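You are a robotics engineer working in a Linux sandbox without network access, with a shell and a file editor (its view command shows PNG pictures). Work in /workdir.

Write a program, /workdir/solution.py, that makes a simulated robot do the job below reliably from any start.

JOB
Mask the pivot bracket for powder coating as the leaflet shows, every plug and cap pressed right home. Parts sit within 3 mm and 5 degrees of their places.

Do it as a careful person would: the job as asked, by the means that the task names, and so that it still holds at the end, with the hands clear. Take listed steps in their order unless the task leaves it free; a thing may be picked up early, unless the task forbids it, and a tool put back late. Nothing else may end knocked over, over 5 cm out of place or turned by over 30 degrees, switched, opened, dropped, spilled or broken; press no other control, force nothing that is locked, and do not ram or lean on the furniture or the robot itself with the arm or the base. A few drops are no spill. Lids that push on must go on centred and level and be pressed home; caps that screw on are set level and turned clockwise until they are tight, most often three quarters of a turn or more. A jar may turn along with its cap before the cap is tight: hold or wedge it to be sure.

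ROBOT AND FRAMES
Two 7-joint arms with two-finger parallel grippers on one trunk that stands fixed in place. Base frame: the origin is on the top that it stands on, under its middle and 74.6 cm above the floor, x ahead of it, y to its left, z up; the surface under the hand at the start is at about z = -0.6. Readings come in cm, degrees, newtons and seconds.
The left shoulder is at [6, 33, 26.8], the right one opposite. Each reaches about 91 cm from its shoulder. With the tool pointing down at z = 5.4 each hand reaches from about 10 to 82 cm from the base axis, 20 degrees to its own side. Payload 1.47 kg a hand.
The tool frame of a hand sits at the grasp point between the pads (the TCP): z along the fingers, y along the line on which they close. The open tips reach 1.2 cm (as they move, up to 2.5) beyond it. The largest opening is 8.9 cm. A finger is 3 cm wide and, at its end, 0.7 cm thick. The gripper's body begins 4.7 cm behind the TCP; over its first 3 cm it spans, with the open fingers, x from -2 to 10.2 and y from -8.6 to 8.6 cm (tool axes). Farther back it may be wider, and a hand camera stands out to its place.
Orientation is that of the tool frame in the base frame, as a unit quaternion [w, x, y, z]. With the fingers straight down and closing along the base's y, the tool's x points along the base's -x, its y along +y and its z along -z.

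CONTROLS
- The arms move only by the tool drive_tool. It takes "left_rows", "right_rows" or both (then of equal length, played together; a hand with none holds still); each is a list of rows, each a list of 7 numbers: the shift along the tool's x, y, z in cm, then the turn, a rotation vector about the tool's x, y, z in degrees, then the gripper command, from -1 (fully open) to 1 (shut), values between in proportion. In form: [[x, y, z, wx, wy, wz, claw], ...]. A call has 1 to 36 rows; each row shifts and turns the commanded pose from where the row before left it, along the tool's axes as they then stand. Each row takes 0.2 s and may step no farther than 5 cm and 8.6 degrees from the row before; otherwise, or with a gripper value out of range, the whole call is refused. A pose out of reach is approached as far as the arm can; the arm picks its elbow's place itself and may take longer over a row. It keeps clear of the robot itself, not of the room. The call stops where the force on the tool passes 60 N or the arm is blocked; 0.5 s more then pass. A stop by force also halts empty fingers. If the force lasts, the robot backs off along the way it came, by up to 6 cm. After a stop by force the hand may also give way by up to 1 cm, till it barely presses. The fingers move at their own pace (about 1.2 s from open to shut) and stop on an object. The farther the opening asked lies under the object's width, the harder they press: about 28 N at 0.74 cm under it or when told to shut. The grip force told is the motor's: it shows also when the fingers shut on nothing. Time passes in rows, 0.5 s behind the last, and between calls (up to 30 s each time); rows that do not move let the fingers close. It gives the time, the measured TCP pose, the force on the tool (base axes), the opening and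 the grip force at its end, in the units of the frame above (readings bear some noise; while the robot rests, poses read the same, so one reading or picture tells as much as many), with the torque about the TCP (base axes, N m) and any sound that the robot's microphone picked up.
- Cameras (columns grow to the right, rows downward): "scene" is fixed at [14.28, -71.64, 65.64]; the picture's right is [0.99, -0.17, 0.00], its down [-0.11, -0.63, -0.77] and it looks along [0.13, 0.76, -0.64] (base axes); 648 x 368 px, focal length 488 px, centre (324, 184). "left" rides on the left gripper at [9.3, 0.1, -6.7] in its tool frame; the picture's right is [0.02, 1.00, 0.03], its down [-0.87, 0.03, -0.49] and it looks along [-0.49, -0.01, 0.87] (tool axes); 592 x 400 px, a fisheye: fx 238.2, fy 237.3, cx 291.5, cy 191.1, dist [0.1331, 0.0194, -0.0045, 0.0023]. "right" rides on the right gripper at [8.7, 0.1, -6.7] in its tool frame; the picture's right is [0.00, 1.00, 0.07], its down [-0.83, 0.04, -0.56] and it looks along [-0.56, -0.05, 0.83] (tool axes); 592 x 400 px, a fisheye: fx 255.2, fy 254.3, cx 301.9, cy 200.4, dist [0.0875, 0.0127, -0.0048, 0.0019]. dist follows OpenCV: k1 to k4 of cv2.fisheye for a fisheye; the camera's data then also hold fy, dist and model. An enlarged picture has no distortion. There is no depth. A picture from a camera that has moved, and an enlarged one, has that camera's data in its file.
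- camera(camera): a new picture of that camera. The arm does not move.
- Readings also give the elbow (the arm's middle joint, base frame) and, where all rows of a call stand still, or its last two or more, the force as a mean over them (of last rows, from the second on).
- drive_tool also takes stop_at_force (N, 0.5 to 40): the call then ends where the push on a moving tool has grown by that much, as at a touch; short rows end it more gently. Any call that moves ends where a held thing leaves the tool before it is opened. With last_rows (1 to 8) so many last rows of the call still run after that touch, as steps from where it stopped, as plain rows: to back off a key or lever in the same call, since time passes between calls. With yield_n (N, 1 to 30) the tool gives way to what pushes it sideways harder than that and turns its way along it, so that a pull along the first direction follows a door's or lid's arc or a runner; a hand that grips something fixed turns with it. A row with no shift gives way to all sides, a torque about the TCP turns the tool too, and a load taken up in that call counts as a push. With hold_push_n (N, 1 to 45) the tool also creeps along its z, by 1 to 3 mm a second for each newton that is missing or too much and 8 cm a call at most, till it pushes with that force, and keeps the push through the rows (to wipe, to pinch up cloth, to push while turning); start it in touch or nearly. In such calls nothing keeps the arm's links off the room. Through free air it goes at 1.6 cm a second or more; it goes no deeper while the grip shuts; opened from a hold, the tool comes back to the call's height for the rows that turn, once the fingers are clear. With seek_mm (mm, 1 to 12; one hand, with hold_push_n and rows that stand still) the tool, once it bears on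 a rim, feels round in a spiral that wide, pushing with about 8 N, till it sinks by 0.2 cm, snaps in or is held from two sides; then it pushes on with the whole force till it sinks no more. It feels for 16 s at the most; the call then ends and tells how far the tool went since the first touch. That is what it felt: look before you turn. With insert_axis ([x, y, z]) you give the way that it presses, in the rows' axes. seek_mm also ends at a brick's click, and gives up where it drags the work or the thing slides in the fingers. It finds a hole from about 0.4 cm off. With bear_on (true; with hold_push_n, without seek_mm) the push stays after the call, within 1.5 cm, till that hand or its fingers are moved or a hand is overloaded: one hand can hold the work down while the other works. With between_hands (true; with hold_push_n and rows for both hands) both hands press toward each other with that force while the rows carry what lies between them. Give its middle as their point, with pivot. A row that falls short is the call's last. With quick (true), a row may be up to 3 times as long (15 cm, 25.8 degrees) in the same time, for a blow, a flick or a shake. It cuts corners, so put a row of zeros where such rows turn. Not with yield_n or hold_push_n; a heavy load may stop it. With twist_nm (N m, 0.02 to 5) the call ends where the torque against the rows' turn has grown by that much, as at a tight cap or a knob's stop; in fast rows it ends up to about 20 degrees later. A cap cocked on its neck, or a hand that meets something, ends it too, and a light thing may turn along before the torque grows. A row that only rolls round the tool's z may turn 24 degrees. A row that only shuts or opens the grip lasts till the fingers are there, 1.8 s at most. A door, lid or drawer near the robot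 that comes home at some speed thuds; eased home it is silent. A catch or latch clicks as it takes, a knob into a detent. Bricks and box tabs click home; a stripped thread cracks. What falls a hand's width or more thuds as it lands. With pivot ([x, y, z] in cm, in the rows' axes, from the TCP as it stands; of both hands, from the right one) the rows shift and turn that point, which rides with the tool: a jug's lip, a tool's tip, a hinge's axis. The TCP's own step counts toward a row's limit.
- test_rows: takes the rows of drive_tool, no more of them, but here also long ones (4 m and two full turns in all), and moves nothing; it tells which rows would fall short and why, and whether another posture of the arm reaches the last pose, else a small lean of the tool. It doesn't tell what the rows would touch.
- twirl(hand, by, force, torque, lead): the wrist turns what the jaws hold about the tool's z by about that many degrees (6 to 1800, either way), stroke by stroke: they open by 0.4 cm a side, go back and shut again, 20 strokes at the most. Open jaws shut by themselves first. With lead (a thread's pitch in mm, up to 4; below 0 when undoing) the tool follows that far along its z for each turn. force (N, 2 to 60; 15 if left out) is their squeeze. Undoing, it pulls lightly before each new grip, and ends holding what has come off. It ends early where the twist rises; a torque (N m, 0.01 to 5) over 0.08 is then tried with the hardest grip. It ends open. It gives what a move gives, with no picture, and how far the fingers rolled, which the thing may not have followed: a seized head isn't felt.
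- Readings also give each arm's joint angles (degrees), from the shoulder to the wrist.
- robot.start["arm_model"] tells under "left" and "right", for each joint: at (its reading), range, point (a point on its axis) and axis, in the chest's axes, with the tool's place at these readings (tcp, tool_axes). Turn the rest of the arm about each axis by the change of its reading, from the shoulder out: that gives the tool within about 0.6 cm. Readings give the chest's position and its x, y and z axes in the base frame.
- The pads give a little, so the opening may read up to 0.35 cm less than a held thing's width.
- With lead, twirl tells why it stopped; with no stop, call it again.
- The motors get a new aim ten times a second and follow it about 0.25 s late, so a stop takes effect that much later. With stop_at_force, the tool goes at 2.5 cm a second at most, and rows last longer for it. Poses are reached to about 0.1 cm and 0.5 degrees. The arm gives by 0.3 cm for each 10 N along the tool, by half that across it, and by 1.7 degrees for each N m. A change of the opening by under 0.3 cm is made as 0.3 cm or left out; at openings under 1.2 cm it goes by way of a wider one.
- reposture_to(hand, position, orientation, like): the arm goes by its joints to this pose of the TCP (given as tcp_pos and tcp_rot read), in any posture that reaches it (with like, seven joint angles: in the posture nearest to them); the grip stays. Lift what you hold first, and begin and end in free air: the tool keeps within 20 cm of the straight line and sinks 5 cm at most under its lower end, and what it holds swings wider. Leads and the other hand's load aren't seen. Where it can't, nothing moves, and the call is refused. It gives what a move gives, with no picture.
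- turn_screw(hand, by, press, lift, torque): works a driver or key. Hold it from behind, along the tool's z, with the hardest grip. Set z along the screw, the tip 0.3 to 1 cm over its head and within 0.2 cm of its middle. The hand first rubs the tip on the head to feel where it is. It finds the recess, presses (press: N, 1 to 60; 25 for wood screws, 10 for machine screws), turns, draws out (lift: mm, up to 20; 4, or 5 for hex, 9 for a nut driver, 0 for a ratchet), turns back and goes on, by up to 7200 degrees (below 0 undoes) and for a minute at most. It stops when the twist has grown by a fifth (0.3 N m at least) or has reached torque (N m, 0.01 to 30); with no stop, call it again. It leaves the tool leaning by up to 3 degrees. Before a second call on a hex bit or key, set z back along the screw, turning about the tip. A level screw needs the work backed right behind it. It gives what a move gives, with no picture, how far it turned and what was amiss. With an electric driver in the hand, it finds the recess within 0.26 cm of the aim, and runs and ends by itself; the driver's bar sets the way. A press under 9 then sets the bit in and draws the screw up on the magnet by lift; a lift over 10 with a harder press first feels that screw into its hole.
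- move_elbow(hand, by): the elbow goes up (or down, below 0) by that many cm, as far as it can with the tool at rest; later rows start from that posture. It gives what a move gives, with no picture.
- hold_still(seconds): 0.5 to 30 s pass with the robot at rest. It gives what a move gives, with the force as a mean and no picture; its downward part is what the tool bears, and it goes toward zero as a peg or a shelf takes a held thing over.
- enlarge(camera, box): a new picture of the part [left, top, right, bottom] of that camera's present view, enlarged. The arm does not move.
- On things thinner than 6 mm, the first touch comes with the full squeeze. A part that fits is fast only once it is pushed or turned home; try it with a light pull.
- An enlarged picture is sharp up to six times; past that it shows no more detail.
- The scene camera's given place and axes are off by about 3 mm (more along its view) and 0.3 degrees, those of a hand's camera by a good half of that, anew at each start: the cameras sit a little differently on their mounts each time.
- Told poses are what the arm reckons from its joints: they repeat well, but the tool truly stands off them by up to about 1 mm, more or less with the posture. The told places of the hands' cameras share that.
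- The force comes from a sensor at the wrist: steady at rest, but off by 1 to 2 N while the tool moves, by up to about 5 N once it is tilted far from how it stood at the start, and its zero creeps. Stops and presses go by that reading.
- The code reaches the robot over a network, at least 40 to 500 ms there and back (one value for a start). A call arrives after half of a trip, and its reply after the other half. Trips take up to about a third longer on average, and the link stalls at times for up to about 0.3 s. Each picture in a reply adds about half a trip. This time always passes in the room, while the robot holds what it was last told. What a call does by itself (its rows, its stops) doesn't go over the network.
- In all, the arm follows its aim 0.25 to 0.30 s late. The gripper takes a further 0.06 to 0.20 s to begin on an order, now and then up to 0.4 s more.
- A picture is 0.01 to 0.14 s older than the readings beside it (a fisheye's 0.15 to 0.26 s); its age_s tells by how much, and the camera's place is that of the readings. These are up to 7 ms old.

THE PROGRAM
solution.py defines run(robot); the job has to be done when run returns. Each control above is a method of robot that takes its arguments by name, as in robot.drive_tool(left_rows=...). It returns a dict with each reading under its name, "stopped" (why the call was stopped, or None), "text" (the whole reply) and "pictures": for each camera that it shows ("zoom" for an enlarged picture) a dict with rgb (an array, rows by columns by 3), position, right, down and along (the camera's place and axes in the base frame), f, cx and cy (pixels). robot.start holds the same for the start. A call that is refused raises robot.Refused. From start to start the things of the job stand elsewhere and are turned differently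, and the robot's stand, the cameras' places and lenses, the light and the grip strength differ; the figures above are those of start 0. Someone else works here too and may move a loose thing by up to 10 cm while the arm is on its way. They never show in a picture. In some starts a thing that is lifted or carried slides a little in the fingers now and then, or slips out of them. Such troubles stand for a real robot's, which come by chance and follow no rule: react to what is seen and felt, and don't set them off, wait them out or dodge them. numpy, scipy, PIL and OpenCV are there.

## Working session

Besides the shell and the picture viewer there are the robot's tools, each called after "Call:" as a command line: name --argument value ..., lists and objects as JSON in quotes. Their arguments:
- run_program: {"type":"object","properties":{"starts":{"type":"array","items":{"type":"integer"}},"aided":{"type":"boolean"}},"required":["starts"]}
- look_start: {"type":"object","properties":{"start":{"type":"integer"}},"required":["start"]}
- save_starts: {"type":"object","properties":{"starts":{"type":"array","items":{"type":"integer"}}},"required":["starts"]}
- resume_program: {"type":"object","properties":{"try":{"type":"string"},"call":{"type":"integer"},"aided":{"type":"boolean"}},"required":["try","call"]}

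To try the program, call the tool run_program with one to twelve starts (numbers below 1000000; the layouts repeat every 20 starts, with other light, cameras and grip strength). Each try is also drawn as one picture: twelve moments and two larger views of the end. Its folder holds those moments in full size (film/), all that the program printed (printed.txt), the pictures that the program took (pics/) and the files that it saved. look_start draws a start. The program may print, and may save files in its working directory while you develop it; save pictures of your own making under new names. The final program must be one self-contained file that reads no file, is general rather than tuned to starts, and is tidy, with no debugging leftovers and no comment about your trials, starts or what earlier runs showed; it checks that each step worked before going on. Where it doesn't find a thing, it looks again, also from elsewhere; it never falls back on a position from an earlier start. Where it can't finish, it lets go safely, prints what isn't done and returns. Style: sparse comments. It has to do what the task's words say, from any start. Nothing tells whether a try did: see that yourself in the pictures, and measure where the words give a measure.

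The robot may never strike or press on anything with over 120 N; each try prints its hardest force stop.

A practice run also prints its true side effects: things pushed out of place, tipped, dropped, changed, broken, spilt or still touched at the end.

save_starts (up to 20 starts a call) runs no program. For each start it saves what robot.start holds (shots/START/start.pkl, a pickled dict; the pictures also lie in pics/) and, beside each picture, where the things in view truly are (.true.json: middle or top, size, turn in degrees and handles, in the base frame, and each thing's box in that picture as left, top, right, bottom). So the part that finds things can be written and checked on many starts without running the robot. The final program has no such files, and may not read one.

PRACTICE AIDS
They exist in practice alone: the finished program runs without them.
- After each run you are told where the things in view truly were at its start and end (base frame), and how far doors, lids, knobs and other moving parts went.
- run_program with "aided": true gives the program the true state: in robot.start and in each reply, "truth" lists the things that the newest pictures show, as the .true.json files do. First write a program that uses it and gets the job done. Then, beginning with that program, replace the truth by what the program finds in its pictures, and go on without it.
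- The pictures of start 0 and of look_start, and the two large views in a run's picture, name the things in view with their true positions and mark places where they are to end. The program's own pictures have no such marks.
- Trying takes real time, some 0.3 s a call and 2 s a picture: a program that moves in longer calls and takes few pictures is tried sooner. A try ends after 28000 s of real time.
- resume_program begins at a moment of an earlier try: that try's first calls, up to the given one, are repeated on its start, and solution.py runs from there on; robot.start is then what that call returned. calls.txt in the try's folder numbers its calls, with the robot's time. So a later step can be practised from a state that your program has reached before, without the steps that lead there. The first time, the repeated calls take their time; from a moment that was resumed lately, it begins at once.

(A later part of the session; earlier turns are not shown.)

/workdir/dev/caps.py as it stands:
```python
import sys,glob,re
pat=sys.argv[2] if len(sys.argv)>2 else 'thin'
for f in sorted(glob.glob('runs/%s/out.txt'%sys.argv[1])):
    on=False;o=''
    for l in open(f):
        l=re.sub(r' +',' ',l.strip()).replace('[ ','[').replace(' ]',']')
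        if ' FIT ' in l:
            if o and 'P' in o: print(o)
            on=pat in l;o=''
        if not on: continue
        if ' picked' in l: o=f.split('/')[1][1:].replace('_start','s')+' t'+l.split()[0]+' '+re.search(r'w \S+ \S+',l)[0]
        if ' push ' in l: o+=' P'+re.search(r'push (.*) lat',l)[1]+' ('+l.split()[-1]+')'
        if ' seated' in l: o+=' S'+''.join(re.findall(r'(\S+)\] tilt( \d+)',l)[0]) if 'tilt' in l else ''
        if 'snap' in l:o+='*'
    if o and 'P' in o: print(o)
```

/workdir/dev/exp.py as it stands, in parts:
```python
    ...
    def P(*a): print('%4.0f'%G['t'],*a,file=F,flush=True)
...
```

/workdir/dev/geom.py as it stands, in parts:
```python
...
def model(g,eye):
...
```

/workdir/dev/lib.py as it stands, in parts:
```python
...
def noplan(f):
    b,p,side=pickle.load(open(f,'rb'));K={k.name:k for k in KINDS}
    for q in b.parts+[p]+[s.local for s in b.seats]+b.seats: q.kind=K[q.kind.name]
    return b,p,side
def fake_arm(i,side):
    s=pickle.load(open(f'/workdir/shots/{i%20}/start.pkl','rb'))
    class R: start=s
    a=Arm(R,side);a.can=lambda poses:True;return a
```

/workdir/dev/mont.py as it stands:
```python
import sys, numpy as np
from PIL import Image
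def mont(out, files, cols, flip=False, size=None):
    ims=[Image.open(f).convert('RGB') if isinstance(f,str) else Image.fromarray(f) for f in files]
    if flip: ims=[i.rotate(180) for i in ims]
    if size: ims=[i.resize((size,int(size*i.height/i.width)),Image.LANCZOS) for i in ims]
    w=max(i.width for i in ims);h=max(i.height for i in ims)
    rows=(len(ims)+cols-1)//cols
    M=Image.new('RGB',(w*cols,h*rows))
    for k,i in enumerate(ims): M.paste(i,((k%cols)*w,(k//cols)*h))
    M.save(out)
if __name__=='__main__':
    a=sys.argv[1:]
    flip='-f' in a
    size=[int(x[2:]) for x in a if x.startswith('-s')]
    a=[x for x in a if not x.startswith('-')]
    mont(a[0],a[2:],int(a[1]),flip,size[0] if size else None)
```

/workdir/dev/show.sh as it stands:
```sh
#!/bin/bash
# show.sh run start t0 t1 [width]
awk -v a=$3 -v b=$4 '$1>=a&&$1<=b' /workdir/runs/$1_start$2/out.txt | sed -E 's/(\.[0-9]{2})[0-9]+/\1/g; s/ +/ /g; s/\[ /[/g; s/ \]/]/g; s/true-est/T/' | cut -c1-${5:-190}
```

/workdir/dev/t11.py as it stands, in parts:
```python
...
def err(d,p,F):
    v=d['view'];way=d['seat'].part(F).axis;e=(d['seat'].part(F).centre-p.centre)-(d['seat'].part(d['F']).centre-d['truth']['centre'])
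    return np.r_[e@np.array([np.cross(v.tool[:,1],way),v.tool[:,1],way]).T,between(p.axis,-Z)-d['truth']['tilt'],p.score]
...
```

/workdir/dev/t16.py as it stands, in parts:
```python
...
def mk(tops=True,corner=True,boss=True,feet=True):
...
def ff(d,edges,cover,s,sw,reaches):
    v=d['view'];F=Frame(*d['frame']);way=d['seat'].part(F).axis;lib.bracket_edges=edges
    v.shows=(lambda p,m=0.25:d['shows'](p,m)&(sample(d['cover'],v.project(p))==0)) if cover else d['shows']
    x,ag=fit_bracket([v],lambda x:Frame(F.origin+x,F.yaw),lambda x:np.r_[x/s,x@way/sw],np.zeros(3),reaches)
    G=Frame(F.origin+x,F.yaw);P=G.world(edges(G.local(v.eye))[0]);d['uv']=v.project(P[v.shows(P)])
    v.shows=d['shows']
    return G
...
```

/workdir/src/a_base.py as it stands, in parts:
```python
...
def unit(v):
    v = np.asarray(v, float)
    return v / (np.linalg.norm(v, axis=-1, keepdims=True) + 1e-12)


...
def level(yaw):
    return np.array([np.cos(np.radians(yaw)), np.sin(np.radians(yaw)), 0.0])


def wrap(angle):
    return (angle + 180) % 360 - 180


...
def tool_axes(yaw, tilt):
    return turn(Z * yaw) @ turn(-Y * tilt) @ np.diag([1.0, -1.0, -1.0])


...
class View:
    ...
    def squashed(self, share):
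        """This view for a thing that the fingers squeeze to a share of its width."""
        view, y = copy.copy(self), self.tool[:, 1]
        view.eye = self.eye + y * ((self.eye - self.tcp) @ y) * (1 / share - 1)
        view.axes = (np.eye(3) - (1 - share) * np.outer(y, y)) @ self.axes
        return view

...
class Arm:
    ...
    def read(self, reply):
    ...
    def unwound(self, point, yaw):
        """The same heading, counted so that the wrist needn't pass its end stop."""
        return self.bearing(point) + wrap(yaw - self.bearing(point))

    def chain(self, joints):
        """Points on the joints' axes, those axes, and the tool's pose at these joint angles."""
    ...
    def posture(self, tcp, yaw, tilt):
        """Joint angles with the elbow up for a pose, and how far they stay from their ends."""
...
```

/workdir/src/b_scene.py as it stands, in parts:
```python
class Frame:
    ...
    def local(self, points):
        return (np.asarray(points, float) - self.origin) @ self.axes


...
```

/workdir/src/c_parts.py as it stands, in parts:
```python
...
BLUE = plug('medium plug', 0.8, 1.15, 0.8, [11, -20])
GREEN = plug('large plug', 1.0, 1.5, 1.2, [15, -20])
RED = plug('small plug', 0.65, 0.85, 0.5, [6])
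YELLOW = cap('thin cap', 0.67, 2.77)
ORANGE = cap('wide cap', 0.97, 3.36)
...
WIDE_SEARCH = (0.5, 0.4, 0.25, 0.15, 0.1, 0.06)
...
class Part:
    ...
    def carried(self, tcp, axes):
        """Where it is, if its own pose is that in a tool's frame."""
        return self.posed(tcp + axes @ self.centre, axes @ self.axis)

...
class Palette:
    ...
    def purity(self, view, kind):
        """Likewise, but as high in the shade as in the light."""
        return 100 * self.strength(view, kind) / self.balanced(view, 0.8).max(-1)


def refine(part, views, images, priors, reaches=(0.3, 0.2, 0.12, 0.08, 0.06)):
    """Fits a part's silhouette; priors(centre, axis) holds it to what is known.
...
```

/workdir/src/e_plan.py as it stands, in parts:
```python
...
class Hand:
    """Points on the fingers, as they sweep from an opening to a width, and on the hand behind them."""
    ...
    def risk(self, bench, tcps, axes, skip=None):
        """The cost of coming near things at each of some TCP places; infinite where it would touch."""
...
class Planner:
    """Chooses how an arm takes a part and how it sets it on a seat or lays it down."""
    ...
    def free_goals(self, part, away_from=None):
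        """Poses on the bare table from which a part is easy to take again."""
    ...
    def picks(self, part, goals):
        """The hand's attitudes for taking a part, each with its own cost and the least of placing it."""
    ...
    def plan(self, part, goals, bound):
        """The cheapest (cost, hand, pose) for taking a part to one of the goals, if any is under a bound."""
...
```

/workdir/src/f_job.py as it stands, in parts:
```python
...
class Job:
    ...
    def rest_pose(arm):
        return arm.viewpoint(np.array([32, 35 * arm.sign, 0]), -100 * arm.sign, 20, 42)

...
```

View /tmp/m.png

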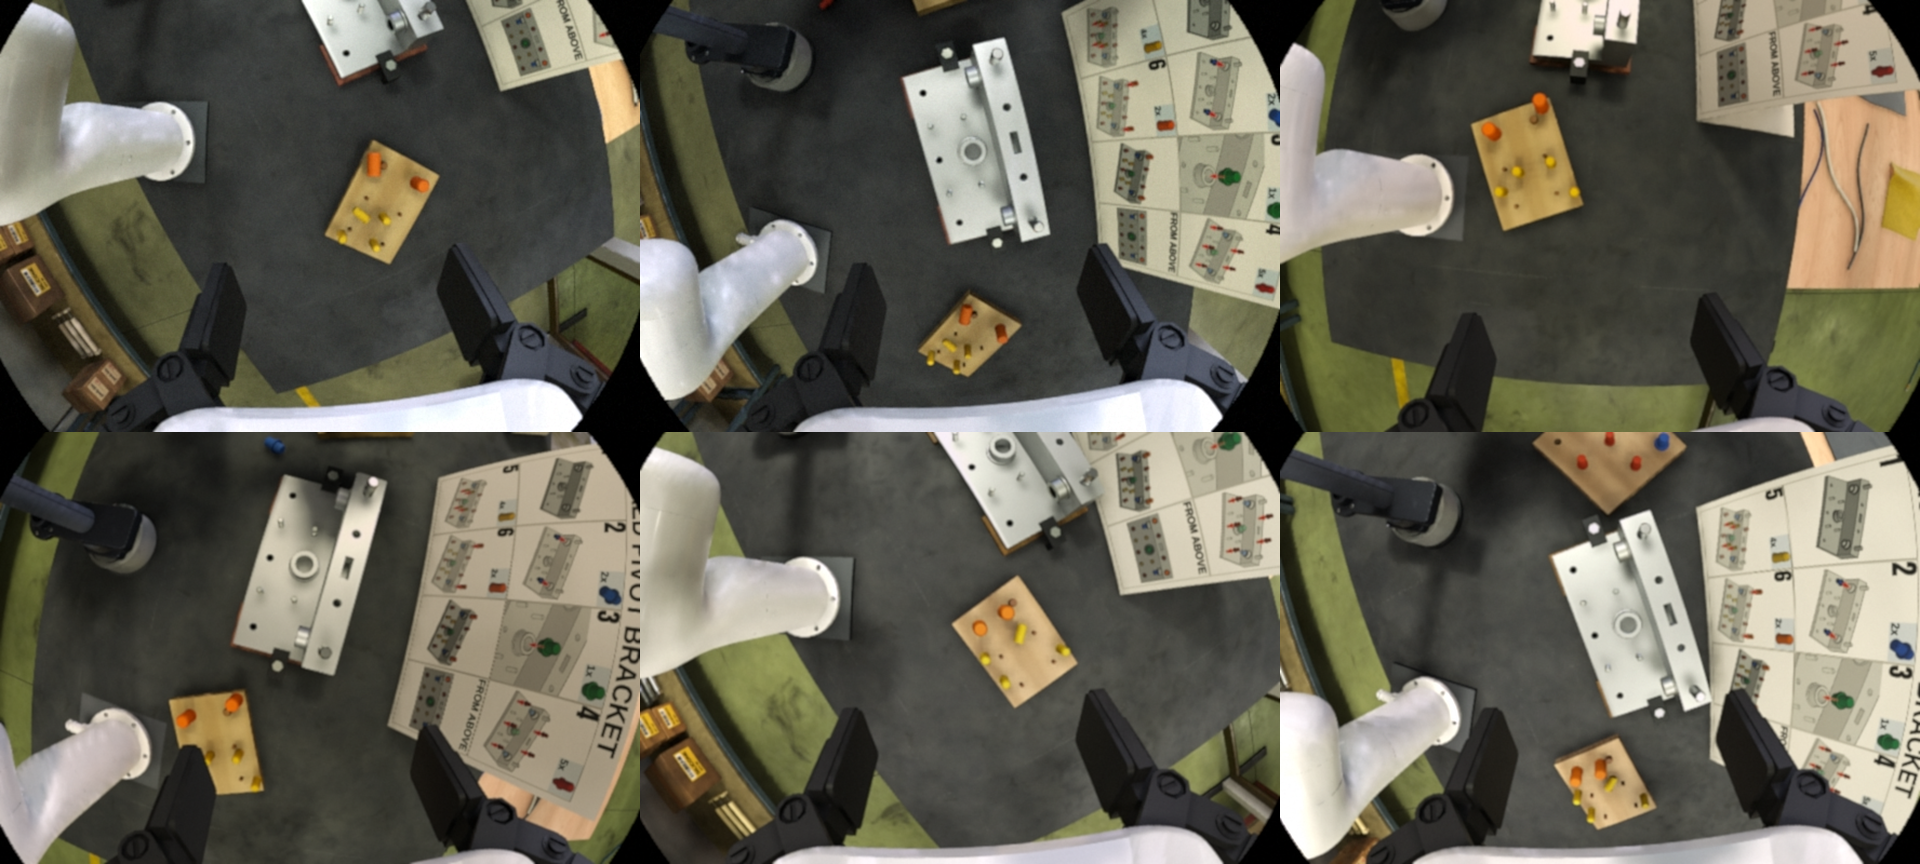

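```bash
cd /workdir && dev/show.sh 019 12 540 660 200 | grep -E "FIT|plan" | head -3; python3 dev/caps.py '019_*' small | cut -c1-150 | sed 's/P50.*//' | head -42; cat > dev/t17.py <<'E'
from lib import *
for i,f in ((12,'0497'),(9,'0499'),(12,'1027'),(12,'1040')):
    b,p,s=noplan(f'/workdir/runs/019_start{i}/noplan{f}.pkl');a=fake_arm(i,s);P=Planner(a,b)
    g=P.free_goals(p,p.centre);print(i,f,b.bracket.local(p.centre),len(g),P.plan(p,g,18))
    o=[]
    for own,later,yaw,tilt,grips in P.picks(p,g):
        sh,c=grips(p,yaw,tilt)
        if not len(c): continue
        tcps=p.centre+sh[:80]@[level(yaw),Z];w=2*(p.kind.half if grips is end_grips else p.kind.radius)
        r=(Hand(w,w+0.5).risk(b,tcps,tool_axes(yaw,tilt),p)+c[:80]).min()
        sl=a.posture(tcps[0],a.unwound(tcps[0],yaw),tilt)[1]
        if r<99:o.append('%d/%d r%.0f s%.0f'%(wrap(yaw),tilt,r,sl))
    print('   ',', '.join(o))
print(a.model['range'])
E
cd dev; python3 t17.py
```

```text
 553 FIT <small plug [28.12 -25.74 -0.15] tilt 96 h 61 s0.95>
 570 plan seat <small plug [28.17 -25.75 -0.15] tilt 96 h 61 s0.92> T [-0.07 0.05 0.05] tilt 96 -> None 0s
 570 plan free <small plug [28.17 -25.75 -0.15] tilt 96 h 61 s0.92> T [-0.07 0.05 0.05] tilt 96 -> (3.18 <H 1.3 2.2> ([27.49 -26.97 1.8] 60.61 -10)) 0s
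19s10 t269 w 1.25 20.8 P5 0.36/5 0.06/7 (2N) P17 -0.02/9 (2N) S0.64 0* 
19s10 t322 w 1.27 20.0 P5 0.31/4 0.09/6 (1N) P17 0.03/9 (2N) S0.6 0* 
19s10 t379 w 1.25 20.2 P5 0.27/6 (2N) P17 0.04/8 0.01/11 (2N) S0.6 0* 
19s10 t428 w 1.25 21.2 P5 0.37/5 0.29/10 (3N) P17 0.05/11 0.00/14 (2N) S0.62 0* 
19s10 t482 w 1.27 21.0 P5 0.50/2 0.34/5 (0N) P17 0.10/8 0.01/11 (3N) S0.58 1* 
19s11 t488 w 1.29 21.4 P5 0.45/6 (2N) P17 0.39/14 0.25/19 (4N) S0.74 0* 
19s11 t545 w 1.24 21.1 P5 0.35/7 (2N) P17 0.32/13 -0.04/11 (1N) S0.55 1* 
19s11 t610 w 1.24 20.7 P5 0.45/3 0.40/11 (4N) P17 0.23/13 -0.03/13 (1N) S0.52 1* 
19s11 t670 w 1.24 21.3 P5 0.34/6 (2N) P17 0.31/12 -0.04/10 (1N) S0.53 1* 
19s11 t728 w 1.24 20.8 P5 0.39/5 0.35/11 (4N) P17 -0.02/10 (1N) S0.55 0* 
19s12 t299 w 1.28 15.9 P5 0.47/2 0.36/7 (2N) P17 0.21/10 -0.10/9 (2N) S0.61 1* 
19s12 t352 w 1.24 15.8 P5 0.39/6 (1N) P17 0.25/11 0.07/12 -0.15/10 (2N) S0.58 3* 
19s12 t409 w 1.28 15.4 P5 0.36/4 0.29/10 (3N) P17 0.07/11 0.03/13 (1N) S-0.02 0 S-0.02 0
19s12 t453 w 1.24 15.6 P5 0.40/6 (2N) P17 0.30/9 0.10/12 -0.00/12 (1N) S1.08 2* 
19s12 t616 w 1.24 16.8 P5 0.41/7 (2N) P17 0.31/10 0.04/12 0.00/16 (2N) S0.63 2* 
19s13 t299 w 1.27 18.4 P5 0.34/4 0.02/6 (2N) S0.59 0* 
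19s13 t341 w 1.27 18.1 P5 0.25/3 -0.01/5 (3N) S0.56 1* 
19s13 t386 w 1.23 18.6 P5 0.38/2 0.12/3 0.05/5 (1N) P17 0.01/7 (2N) S0.56 0* 
19s13 t436 w 1.23 18.2 P5 0.28/3 0.07/5 (1N) P17 0.01/7 (1N) S0.62 0* 
19s13 t511 w 1.23 20.8 P5 0.40/4 0.07/4 -0.05/7 (3N) S0.58 1* 
19s3 t273 w 1.29 19.6 P5 0.33/7 (2N) P17 0.24/14 0.01/15 (1N) S0.69 1* 
19s3 t321 w 1.23 19.5 P5 0.39/7 (2N) P17 0.30/11 0.05/13 0.04/15 0.03/17 (0N) S0.68 0* 
19s3 t376 w 1.29 19.3 P5 0.39/8 (2N) P17 0.28/12 0.02/13 (1N) S0.72 1* 
19s3 t421 w 1.29 19.1 P5 0.36/7 (2N) P17 0.28/10 0.16/14 -0.04/12 (5N) S0.68 0* 
19s3 t498 w 1.29 21.0 P5 0.71/6 (1N) P5 0.61/6 (1N) P5 0.63/6 (1N) P5 0.60/5 (1N) P5 0.59/6 (1N) P5 0.63/4 0.62/11 (1N) P5 0.60/5 (2N) P5 0.39/6 (1N) 
19s5 t396 w 1.25 21.7 P5 0.51/3 0.46/9 (2N) P17 0.35/13 0.07/13 0.06/17 0.03/19 (2N) S0.6 0* 
19s5 t454 w 1.25 20.4 P5 0.42/7 (2N) P17 0.33/10 0.24/14 -0.01/15 (2N) S0.56 1* 
19s5 t543 w 1.25 21.2 P5 0.43/7 (1N) P17 0.32/13 0.05/10 0.01/16 (1N) S0.58 1* 
19s5 t635 w 1.25 19.9 P5 0.39/6 (1N) P17 0.34/9 0.02/11 (1N) S0.64 0* 
19s5 t743 w 1.25 18.8 P5 0.45/4 0.39/8 (2N) P17 0.31/12 0.23/15 -0.06/16 (3N) S0.55 2* 
19s8 t279 w 1.25 21.0 P5 0.41/7 (2N) P17 0.11/6 -0.01/10 (2N) S0.54 0* 
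19s8 t330 w 1.25 20.8 P5 0.24/4 -0.01/6 (1N) S0.65 0* 
19s8 t384 w 1.25 21.4 P5 0.31/3 0.20/8 (4N) P17 -0.04/7 (0N) S0.64 1* 
19s8 t438 w 1.25 21.0 P5 0.32/2 0.05/4 -0.07/6 (2N) S0.62 1* 
19s8 t488 w 1.25 20.4 P5 0.40/5 0.08/5 0.04/7 (2N) S0.67 0* 
19s9 t297 w 1.24 21.1 P5 0.51/3 0.46/7 (2N) P17 0.30/10 0.06/10 0.06/13 0.02/17 (2N) S0.57 0* 
19s9 t347 w 1.28 21.1 P5 0.49/3 0.39/8 (0N) P17 0.34/10 -0.01/12 (0N) S0.57 0* 
19s9 t408 w 1.24 21.3 P5 0.41/14 (8N) P17 0.20/18 (5N) S1.04 1* 
19s9 t462 w 1.28 20.7 P5 0.44/6 (0N) P17 0.41/12 0.06/11 0.05/16 0.05/17 0.04/18 (1N) S0.64 1* 
12 0497 [-13.58  40.38  -1.58] 14 (np.float64(5.813684135026378), <lib.Hand object at 0x7fd5ea42df90>, (array([18.92, 33.39,  2.07]), 257.4595552436856, 45))
    167/45 r4 s-3, 167/50 r3 s-3, 167/55 r3 s-1, 167/60 r2 s1, -102/45 r1 s5, -102/50 r1 s2, -102/55 r1 s-1, -102/60 r1 s-1, -12/-10 r1 s-4, -12/0 r0 s-15
9 0499 [-15.22  30.29  -1.58] 3 None
    66/-10 r1 s-9, 66/0 r0 s-1
12 1027 [  0.21 -11.25   0.85] 12 None
    
12 1040 [ 1.7  -5.49  0.75] 12 None
    
[[-175.  175.]
 [-116.  118.]
 [-175.  175.]
 [  -3.  181.]
 [-175.  175.]
 [ -95.  178.]
 [-175.  175.]]
```

```bash
cd /workdir && cat > dev/slid.py <<'E'
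import sys,glob,re,numpy as np
for f in sorted(glob.glob('runs/%s/out.txt'%sys.argv[1])):
    L=open(f).read().split('\n');last=''
    for k,l in enumerate(L):
        if ' picked' in l: last=l;done=False
        if ' FIT' in l: kind=re.search(r'<(\w+)',l)[1]
        if ' push' in l: done=True
        if 'slid [' in l and last and not done:
            v=np.array(re.search(r'slid \[(.*?)\]',l)[1].split(),float)
            if np.linalg.norm(v)>0.25:
                done=True;nx=next((m for m in L[k+1:k+6] if 'inspect <' in m or 'MISS' in m),'')
                print(re.sub(' +',' ',' '.join([f[6:16],kind,l[:l.index(' F ')],'|',last[last.index('['):last.index(' w ')],'|',nx[5:78]])))
E
python3 dev/slid.py '01[5-9]_*'; dev/show.sh 019 3 530 560 200 | grep -E "inspect|push" | tail -5;  python3 dev/caps.py '019_start9' | cut -c1-330
```

```text
16_start0/ medium 178 slid [0.02 0.23 0.3 ] tilt err -1 | [-1.72 -0. 2.33] lean -60 | inspect <side port [ 1.1 -9.6]> yaw -177 tilt -30 dheld [-0.01 0.05 -0.
17_start0/ medium 183 slid [0.03 0.25 0.29] tilt err 0 | [-1.7 0. 2.48] lean -60 | inspect <side port [ 1.1 -9.6]> yaw -177 tilt -30 dheld [-0.01 0.05 -0.
17_start0/ small 562 slid [-0.14 -0.07 0.26] tilt err 1 | [1.4 0. 2.58] lean 30 | inspect <hole [ 5.2 -4.5]> yaw -120 tilt -30 dheld [-0.06 0.03 -0.05] d
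17_start5/ medium 220 slid [-0.05 -0.1 0.26] tilt err -6 | [-1.76 -0. 1.5 ] lean -101 | inspect <side port [ 1.1 -9.6]> yaw -189 tilt 11 dheld [0.17 0.02 0.23] 
17_start5/ thin 1295 slid [-0.23 -0.26 0.04] tilt err -1 | [-1.19 -0. 1.75] lean -148 | 
17_start6/ small 582 slid [-0.04 -0.27 0.05] tilt err 0 | [-1.62 -0. 1.76] lean -96 | 
17_start6/ thin 972 slid [-0.05 0.53 0.01] tilt err 0 | [-0.47 0. 2.37] lean 60 | 
19_start10 thin 835 slid [-0.01 -0.25 0.14] tilt err 2 | [-0.87 0. 2.39] lean 30 | inspect < yaw 120 tilt -30 dheld [-0.01 -0.03 -0.01] dlean 0.2 s0.75 dfr
19_start11 large 313 slid [ 0.04 -0.06 0.49] tilt err -0 | [-0.02 -0. 2.53] lean -0 | inspect < yaw -180 tilt 0 dheld [0.21 0.01 0.22] dlean -4.9 s0.76 dframe
19_start12 thin 819 slid [-0.27 0.08 -0.19] tilt err 16 | [-0.92 -0. 1.66] lean -10 | 
19_start8/ wide 1484 slid [ 0.51 -0.02 -0.2 ] tilt err 3 | [-0.29 0. 2.37] lean -60 | 
 545 inspect < yaw -150 tilt -41 dheld [0. -0. 0.02] dlean 0.2 s0.75 dframe [-0.08 -0.04 -0.1] w 1.29 21.1 T [-0.22 -0.07 0.05] tilt 1
 550 push 5 0.60/5 lat [-0.01 0.02 0.01] 2N
 552 inspect < yaw -150 tilt -41 dheld [-0.02 0.01 -0.] dlean 0.3 s0.76 dframe [-0.05 -0.02 -0.08] w 1.29 21.1 T [-0.26 -0.15 -0.02] tilt 1
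 557 push 5 0.39/6 lat [0.03 0. -0.02] 1N
 559 push 17 0.34/13 -0.01/12 lat [0.03 0.04 -0.03] 4N
19s9 t739 w 1.12 11.0 P5 0.98/4 0.98/10 (3N) P17 0.98/14 0.89/19 (1N) P5 1.15/9 (2N) P17 1.14/13 1.12/17 (1N) P5 0.95/8 (3N) P17 0.94/14 0.90/18 (2N) P5 0.98/2 0.58/2 0.35/4 0.13/6 (2N) P17 -0.06/6 (2N) S1.2 3* P50 1.59/7 1.55/13 1.43/16 1.10/16 0.82/17 0.51/19 (4N)
19s9 t842 w 1.08 10.9 P5 0.96/5 0.96/11 (4N) P17 0.96/15 0.95/23 (4N) P5 0.94/4 0.94/10 (3N) P17 0.93/16 0.93/22 (2N) P5 0.95/4 0.95/13 (4N) P17 0.95/17 (4N) P5 0.31/3 0.18/8 (2N) P17 -0.14/6 (2N) S1.07 3* P50 1.50/7 1.19/7 1.15/14 0.91/15 0.63/16 0.48/20 (3N)
19s9 t935 w 1.12 11.5 P5 1.13/11 (3N) P17 1.10/17 (2N) P5 1.10/12 (5N) P17 1.07/20 (7N) P5 1.12/7 (1N) P17 1.10/19 (4N) P5 1.14/8 (1N) P17 1.11/20 (6N) P5 1.16/3 1.13/14 (6N) P17 1.11/20 (3N) P5 1.18/2 1.15/11 (3N) P17 1.13/19 (4N) P5 1.12/11 (4N) P17 1.09/18 (4N) P5 1.14/10 (5N) P17 0.52/2 0.33/6 -0.01/6 (3N) S1.11 2* P50 1.33/
```

```bash
cd /workdir && cat > dev/t18.py <<'E'
from t16 import *
FS=[ff(d,mk(boss=0),1,0.06,0.04,(0.3,0.15,0.1,0.06)) for d in D]
def fp(d,w,lp,lc,s=0.3,reach=WIDE_SEARCH):
    v,k=d['view'],d['kind'];guess=d['before'].carried(v.tcp,v.tool);sight=unit((guess.centre-v.eye)*[1,1,w]);lean=lp if k.is_plug else lc
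    def priors(centre, axis):
        slide = centre - guess.centre
        return np.r_[slide / s, slide @ sight / 0.02, (axis @ v.tool - d['taken'].axis) / np.radians([lean, 0.3, lean])]
    sq = v if k.is_plug else v.squashed(np.clip(v.opening / 2 / k.radius, 0.5, 1))
    return refine(guess,[sq],[d['pal'].purity(v,k)],priors,reach)
for o in [(1,2.5,1),(0.25,2.5,1),(0.1,2.5,1),(0.25,1,0.3),(0.25,0.5,0.1),(0.25,0.5,0.1,0.3,WIDE_SEARCH[2:])]:
    E=np.array([err(d,fp(d,*o),F) for d,F in zip(D,FS)]);print(o[:3],end=' ')
    for ks in ([BLUE],[GREEN,RED],[YELLOW],[ORANGE]):
        e=E[[d['kind'] in ks for d in D]][:,[0,2,3]]*[100,100,10];print('|',*['%+.0f~%.0f/%.0f'%(a.mean(),a.std(),np.abs(a).max()) for a in e.T],end=' ')
    print()
a=fake_arm(0,'right');l=fake_arm(0,'left')
for arm,j in ((a,[116.7,-68.6,-43.4,127.3,136.1,-94.6,-175]),(a,[175.3,-107.9,11.3,116.4,53.1,166,-3]),(l,[-94.2,99.,104.5,167.6,-67.6,102.4,-89.1]),(a,[81.4,26.1,-62.9,110.3,-158.2,-58.7,100]),(a,[-79.8,-40.9,112.,147.1,-17.4,42.3,128.7]),(a,[-14.7,-30.7,100.,117.4,30.1,64.8,-50])):
    j=np.array(j);w=arm.posture(*Job.rest_pose(arm))[0];sh=np.linspace(0,1,7)[:,None]
    for b in (0,30):
        print(b,*[arm.chain(q)[2].round().astype(int) for q in j+sh*(w-j)-b*np.sin(np.pi*sh)*np.eye(7)[3]])
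print(w,Job.rest_pose(a))
E
cd dev; python3 t18.py
```

```text
(1, 2.5, 1) | +4~6/13 +6~9/18 -5~9/23 | +3~6/15 -2~6/13 +6~8/29 | -2~6/12 -2~5/11 +7~12/30 | -4~3/10 -1~4/7 +6~5/15 
(0.25, 2.5, 1) | +6~9/20 +7~11/24 -6~11/23 | +3~6/16 -2~6/16 +7~9/27 | -2~6/15 -3~6/14 +7~11/28 | -3~4/11 -2~5/11 +6~5/14 
(0.1, 2.5, 1) | +7~10/23 +8~11/27 -7~12/23 | +3~6/17 -2~6/17 +7~9/26 | -2~6/15 -3~7/20 +6~11/27 | -3~4/11 -2~6/12 +6~5/14 
(0.25, 1, 0.3) | +5~8/20 +7~10/23 +8~14/31 | +3~6/16 -2~6/17 +5~7/21 | -2~6/15 -3~6/17 -1~6/19 | -3~4/10 -2~5/10 +1~4/8 
(0.25, 0.5, 0.1) | +8~11/25 +7~10/23 +25~31/71 | +3~6/16 -2~6/18 +2~5/11 | -2~6/15 -3~6/17 -2~6/18 | -3~4/11 -2~5/10 +1~4/8 
(0.25, 0.5, 0.1) | +8~11/27 +7~10/23 +25~31/70 | +3~6/16 -2~6/18 +2~5/11 | -2~6/15 -3~6/17 -2~6/18 | -3~4/11 -2~5/10 +1~4/8 
0 [ 31 -26  32] [ 44 -27  40] [ 51 -31  55] [ 49 -29  64] [ 48 -25  60] [ 44 -28  45] [ 32 -37  33]
30 [ 31 -26  32] [ 48 -32  48] [ 50 -46  72] [ 40 -46  89] [ 40 -33  84] [ 45 -30  59] [ 32 -37  33]
0 [ 32 -49  32] [ 12 -57  40] [ -5 -48  44] [ -8 -30  46] [  5 -17  44] [ 23 -20  39] [ 32 -37  33]
30 [ 32 -49  32] [ 15 -59  42] [ -3 -54  51] [ -9 -36  58] [  3 -19  59] [ 25 -20  49] [ 32 -37  33]
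0 [23 24  8] [14 29  4] [10 35  5] [12 38  8] [18 40 12] [26 40 19] [33 38 32]
30 [23 24  8] [24 30  4] [28 37  4] [33 43  9] [36 45 17] [35 42 26] [33 38 32]
0 [ 39 -14  16] [51 -8 19] [ 64 -17  29] [ 66 -35  35] [ 56 -49  34] [ 43 -48  31] [ 32 -37  33]
30 [ 39 -14  16] [58 -4 30] [ 70 -14  55] [ 69 -37  67] [ 60 -52  60] [ 47 -51  44] [ 32 -37  33]
0 [ 40 -33   5] [ 41 -34  13] [ 41 -35  19] [ 39 -36  24] [ 37 -37  28] [ 35 -37  30] [ 32 -37  33]
30 [ 40 -33   5] [ 50 -25  19] [ 53 -21  35] [ 50 -24  46] [ 45 -31  48] [ 39 -37  42] [ 32 -37  33]
0 [ 4 14 16] [17 10 21] [27  2 26] [34 -7 30] [ 36 -18  32] [ 36 -29  33] [ 32 -37  33]
30 [ 4 14 16] [14 18 31] [25 15 45] [34  4 52] [ 40 -12  52] [ 40 -28  44] [ 32 -37  33]
[ -16.5   -34.3    -5.89  131.77   13.73   92.88 -121.66] (array([ 32.21, -37.23,  32.54]), 100, 20)
```

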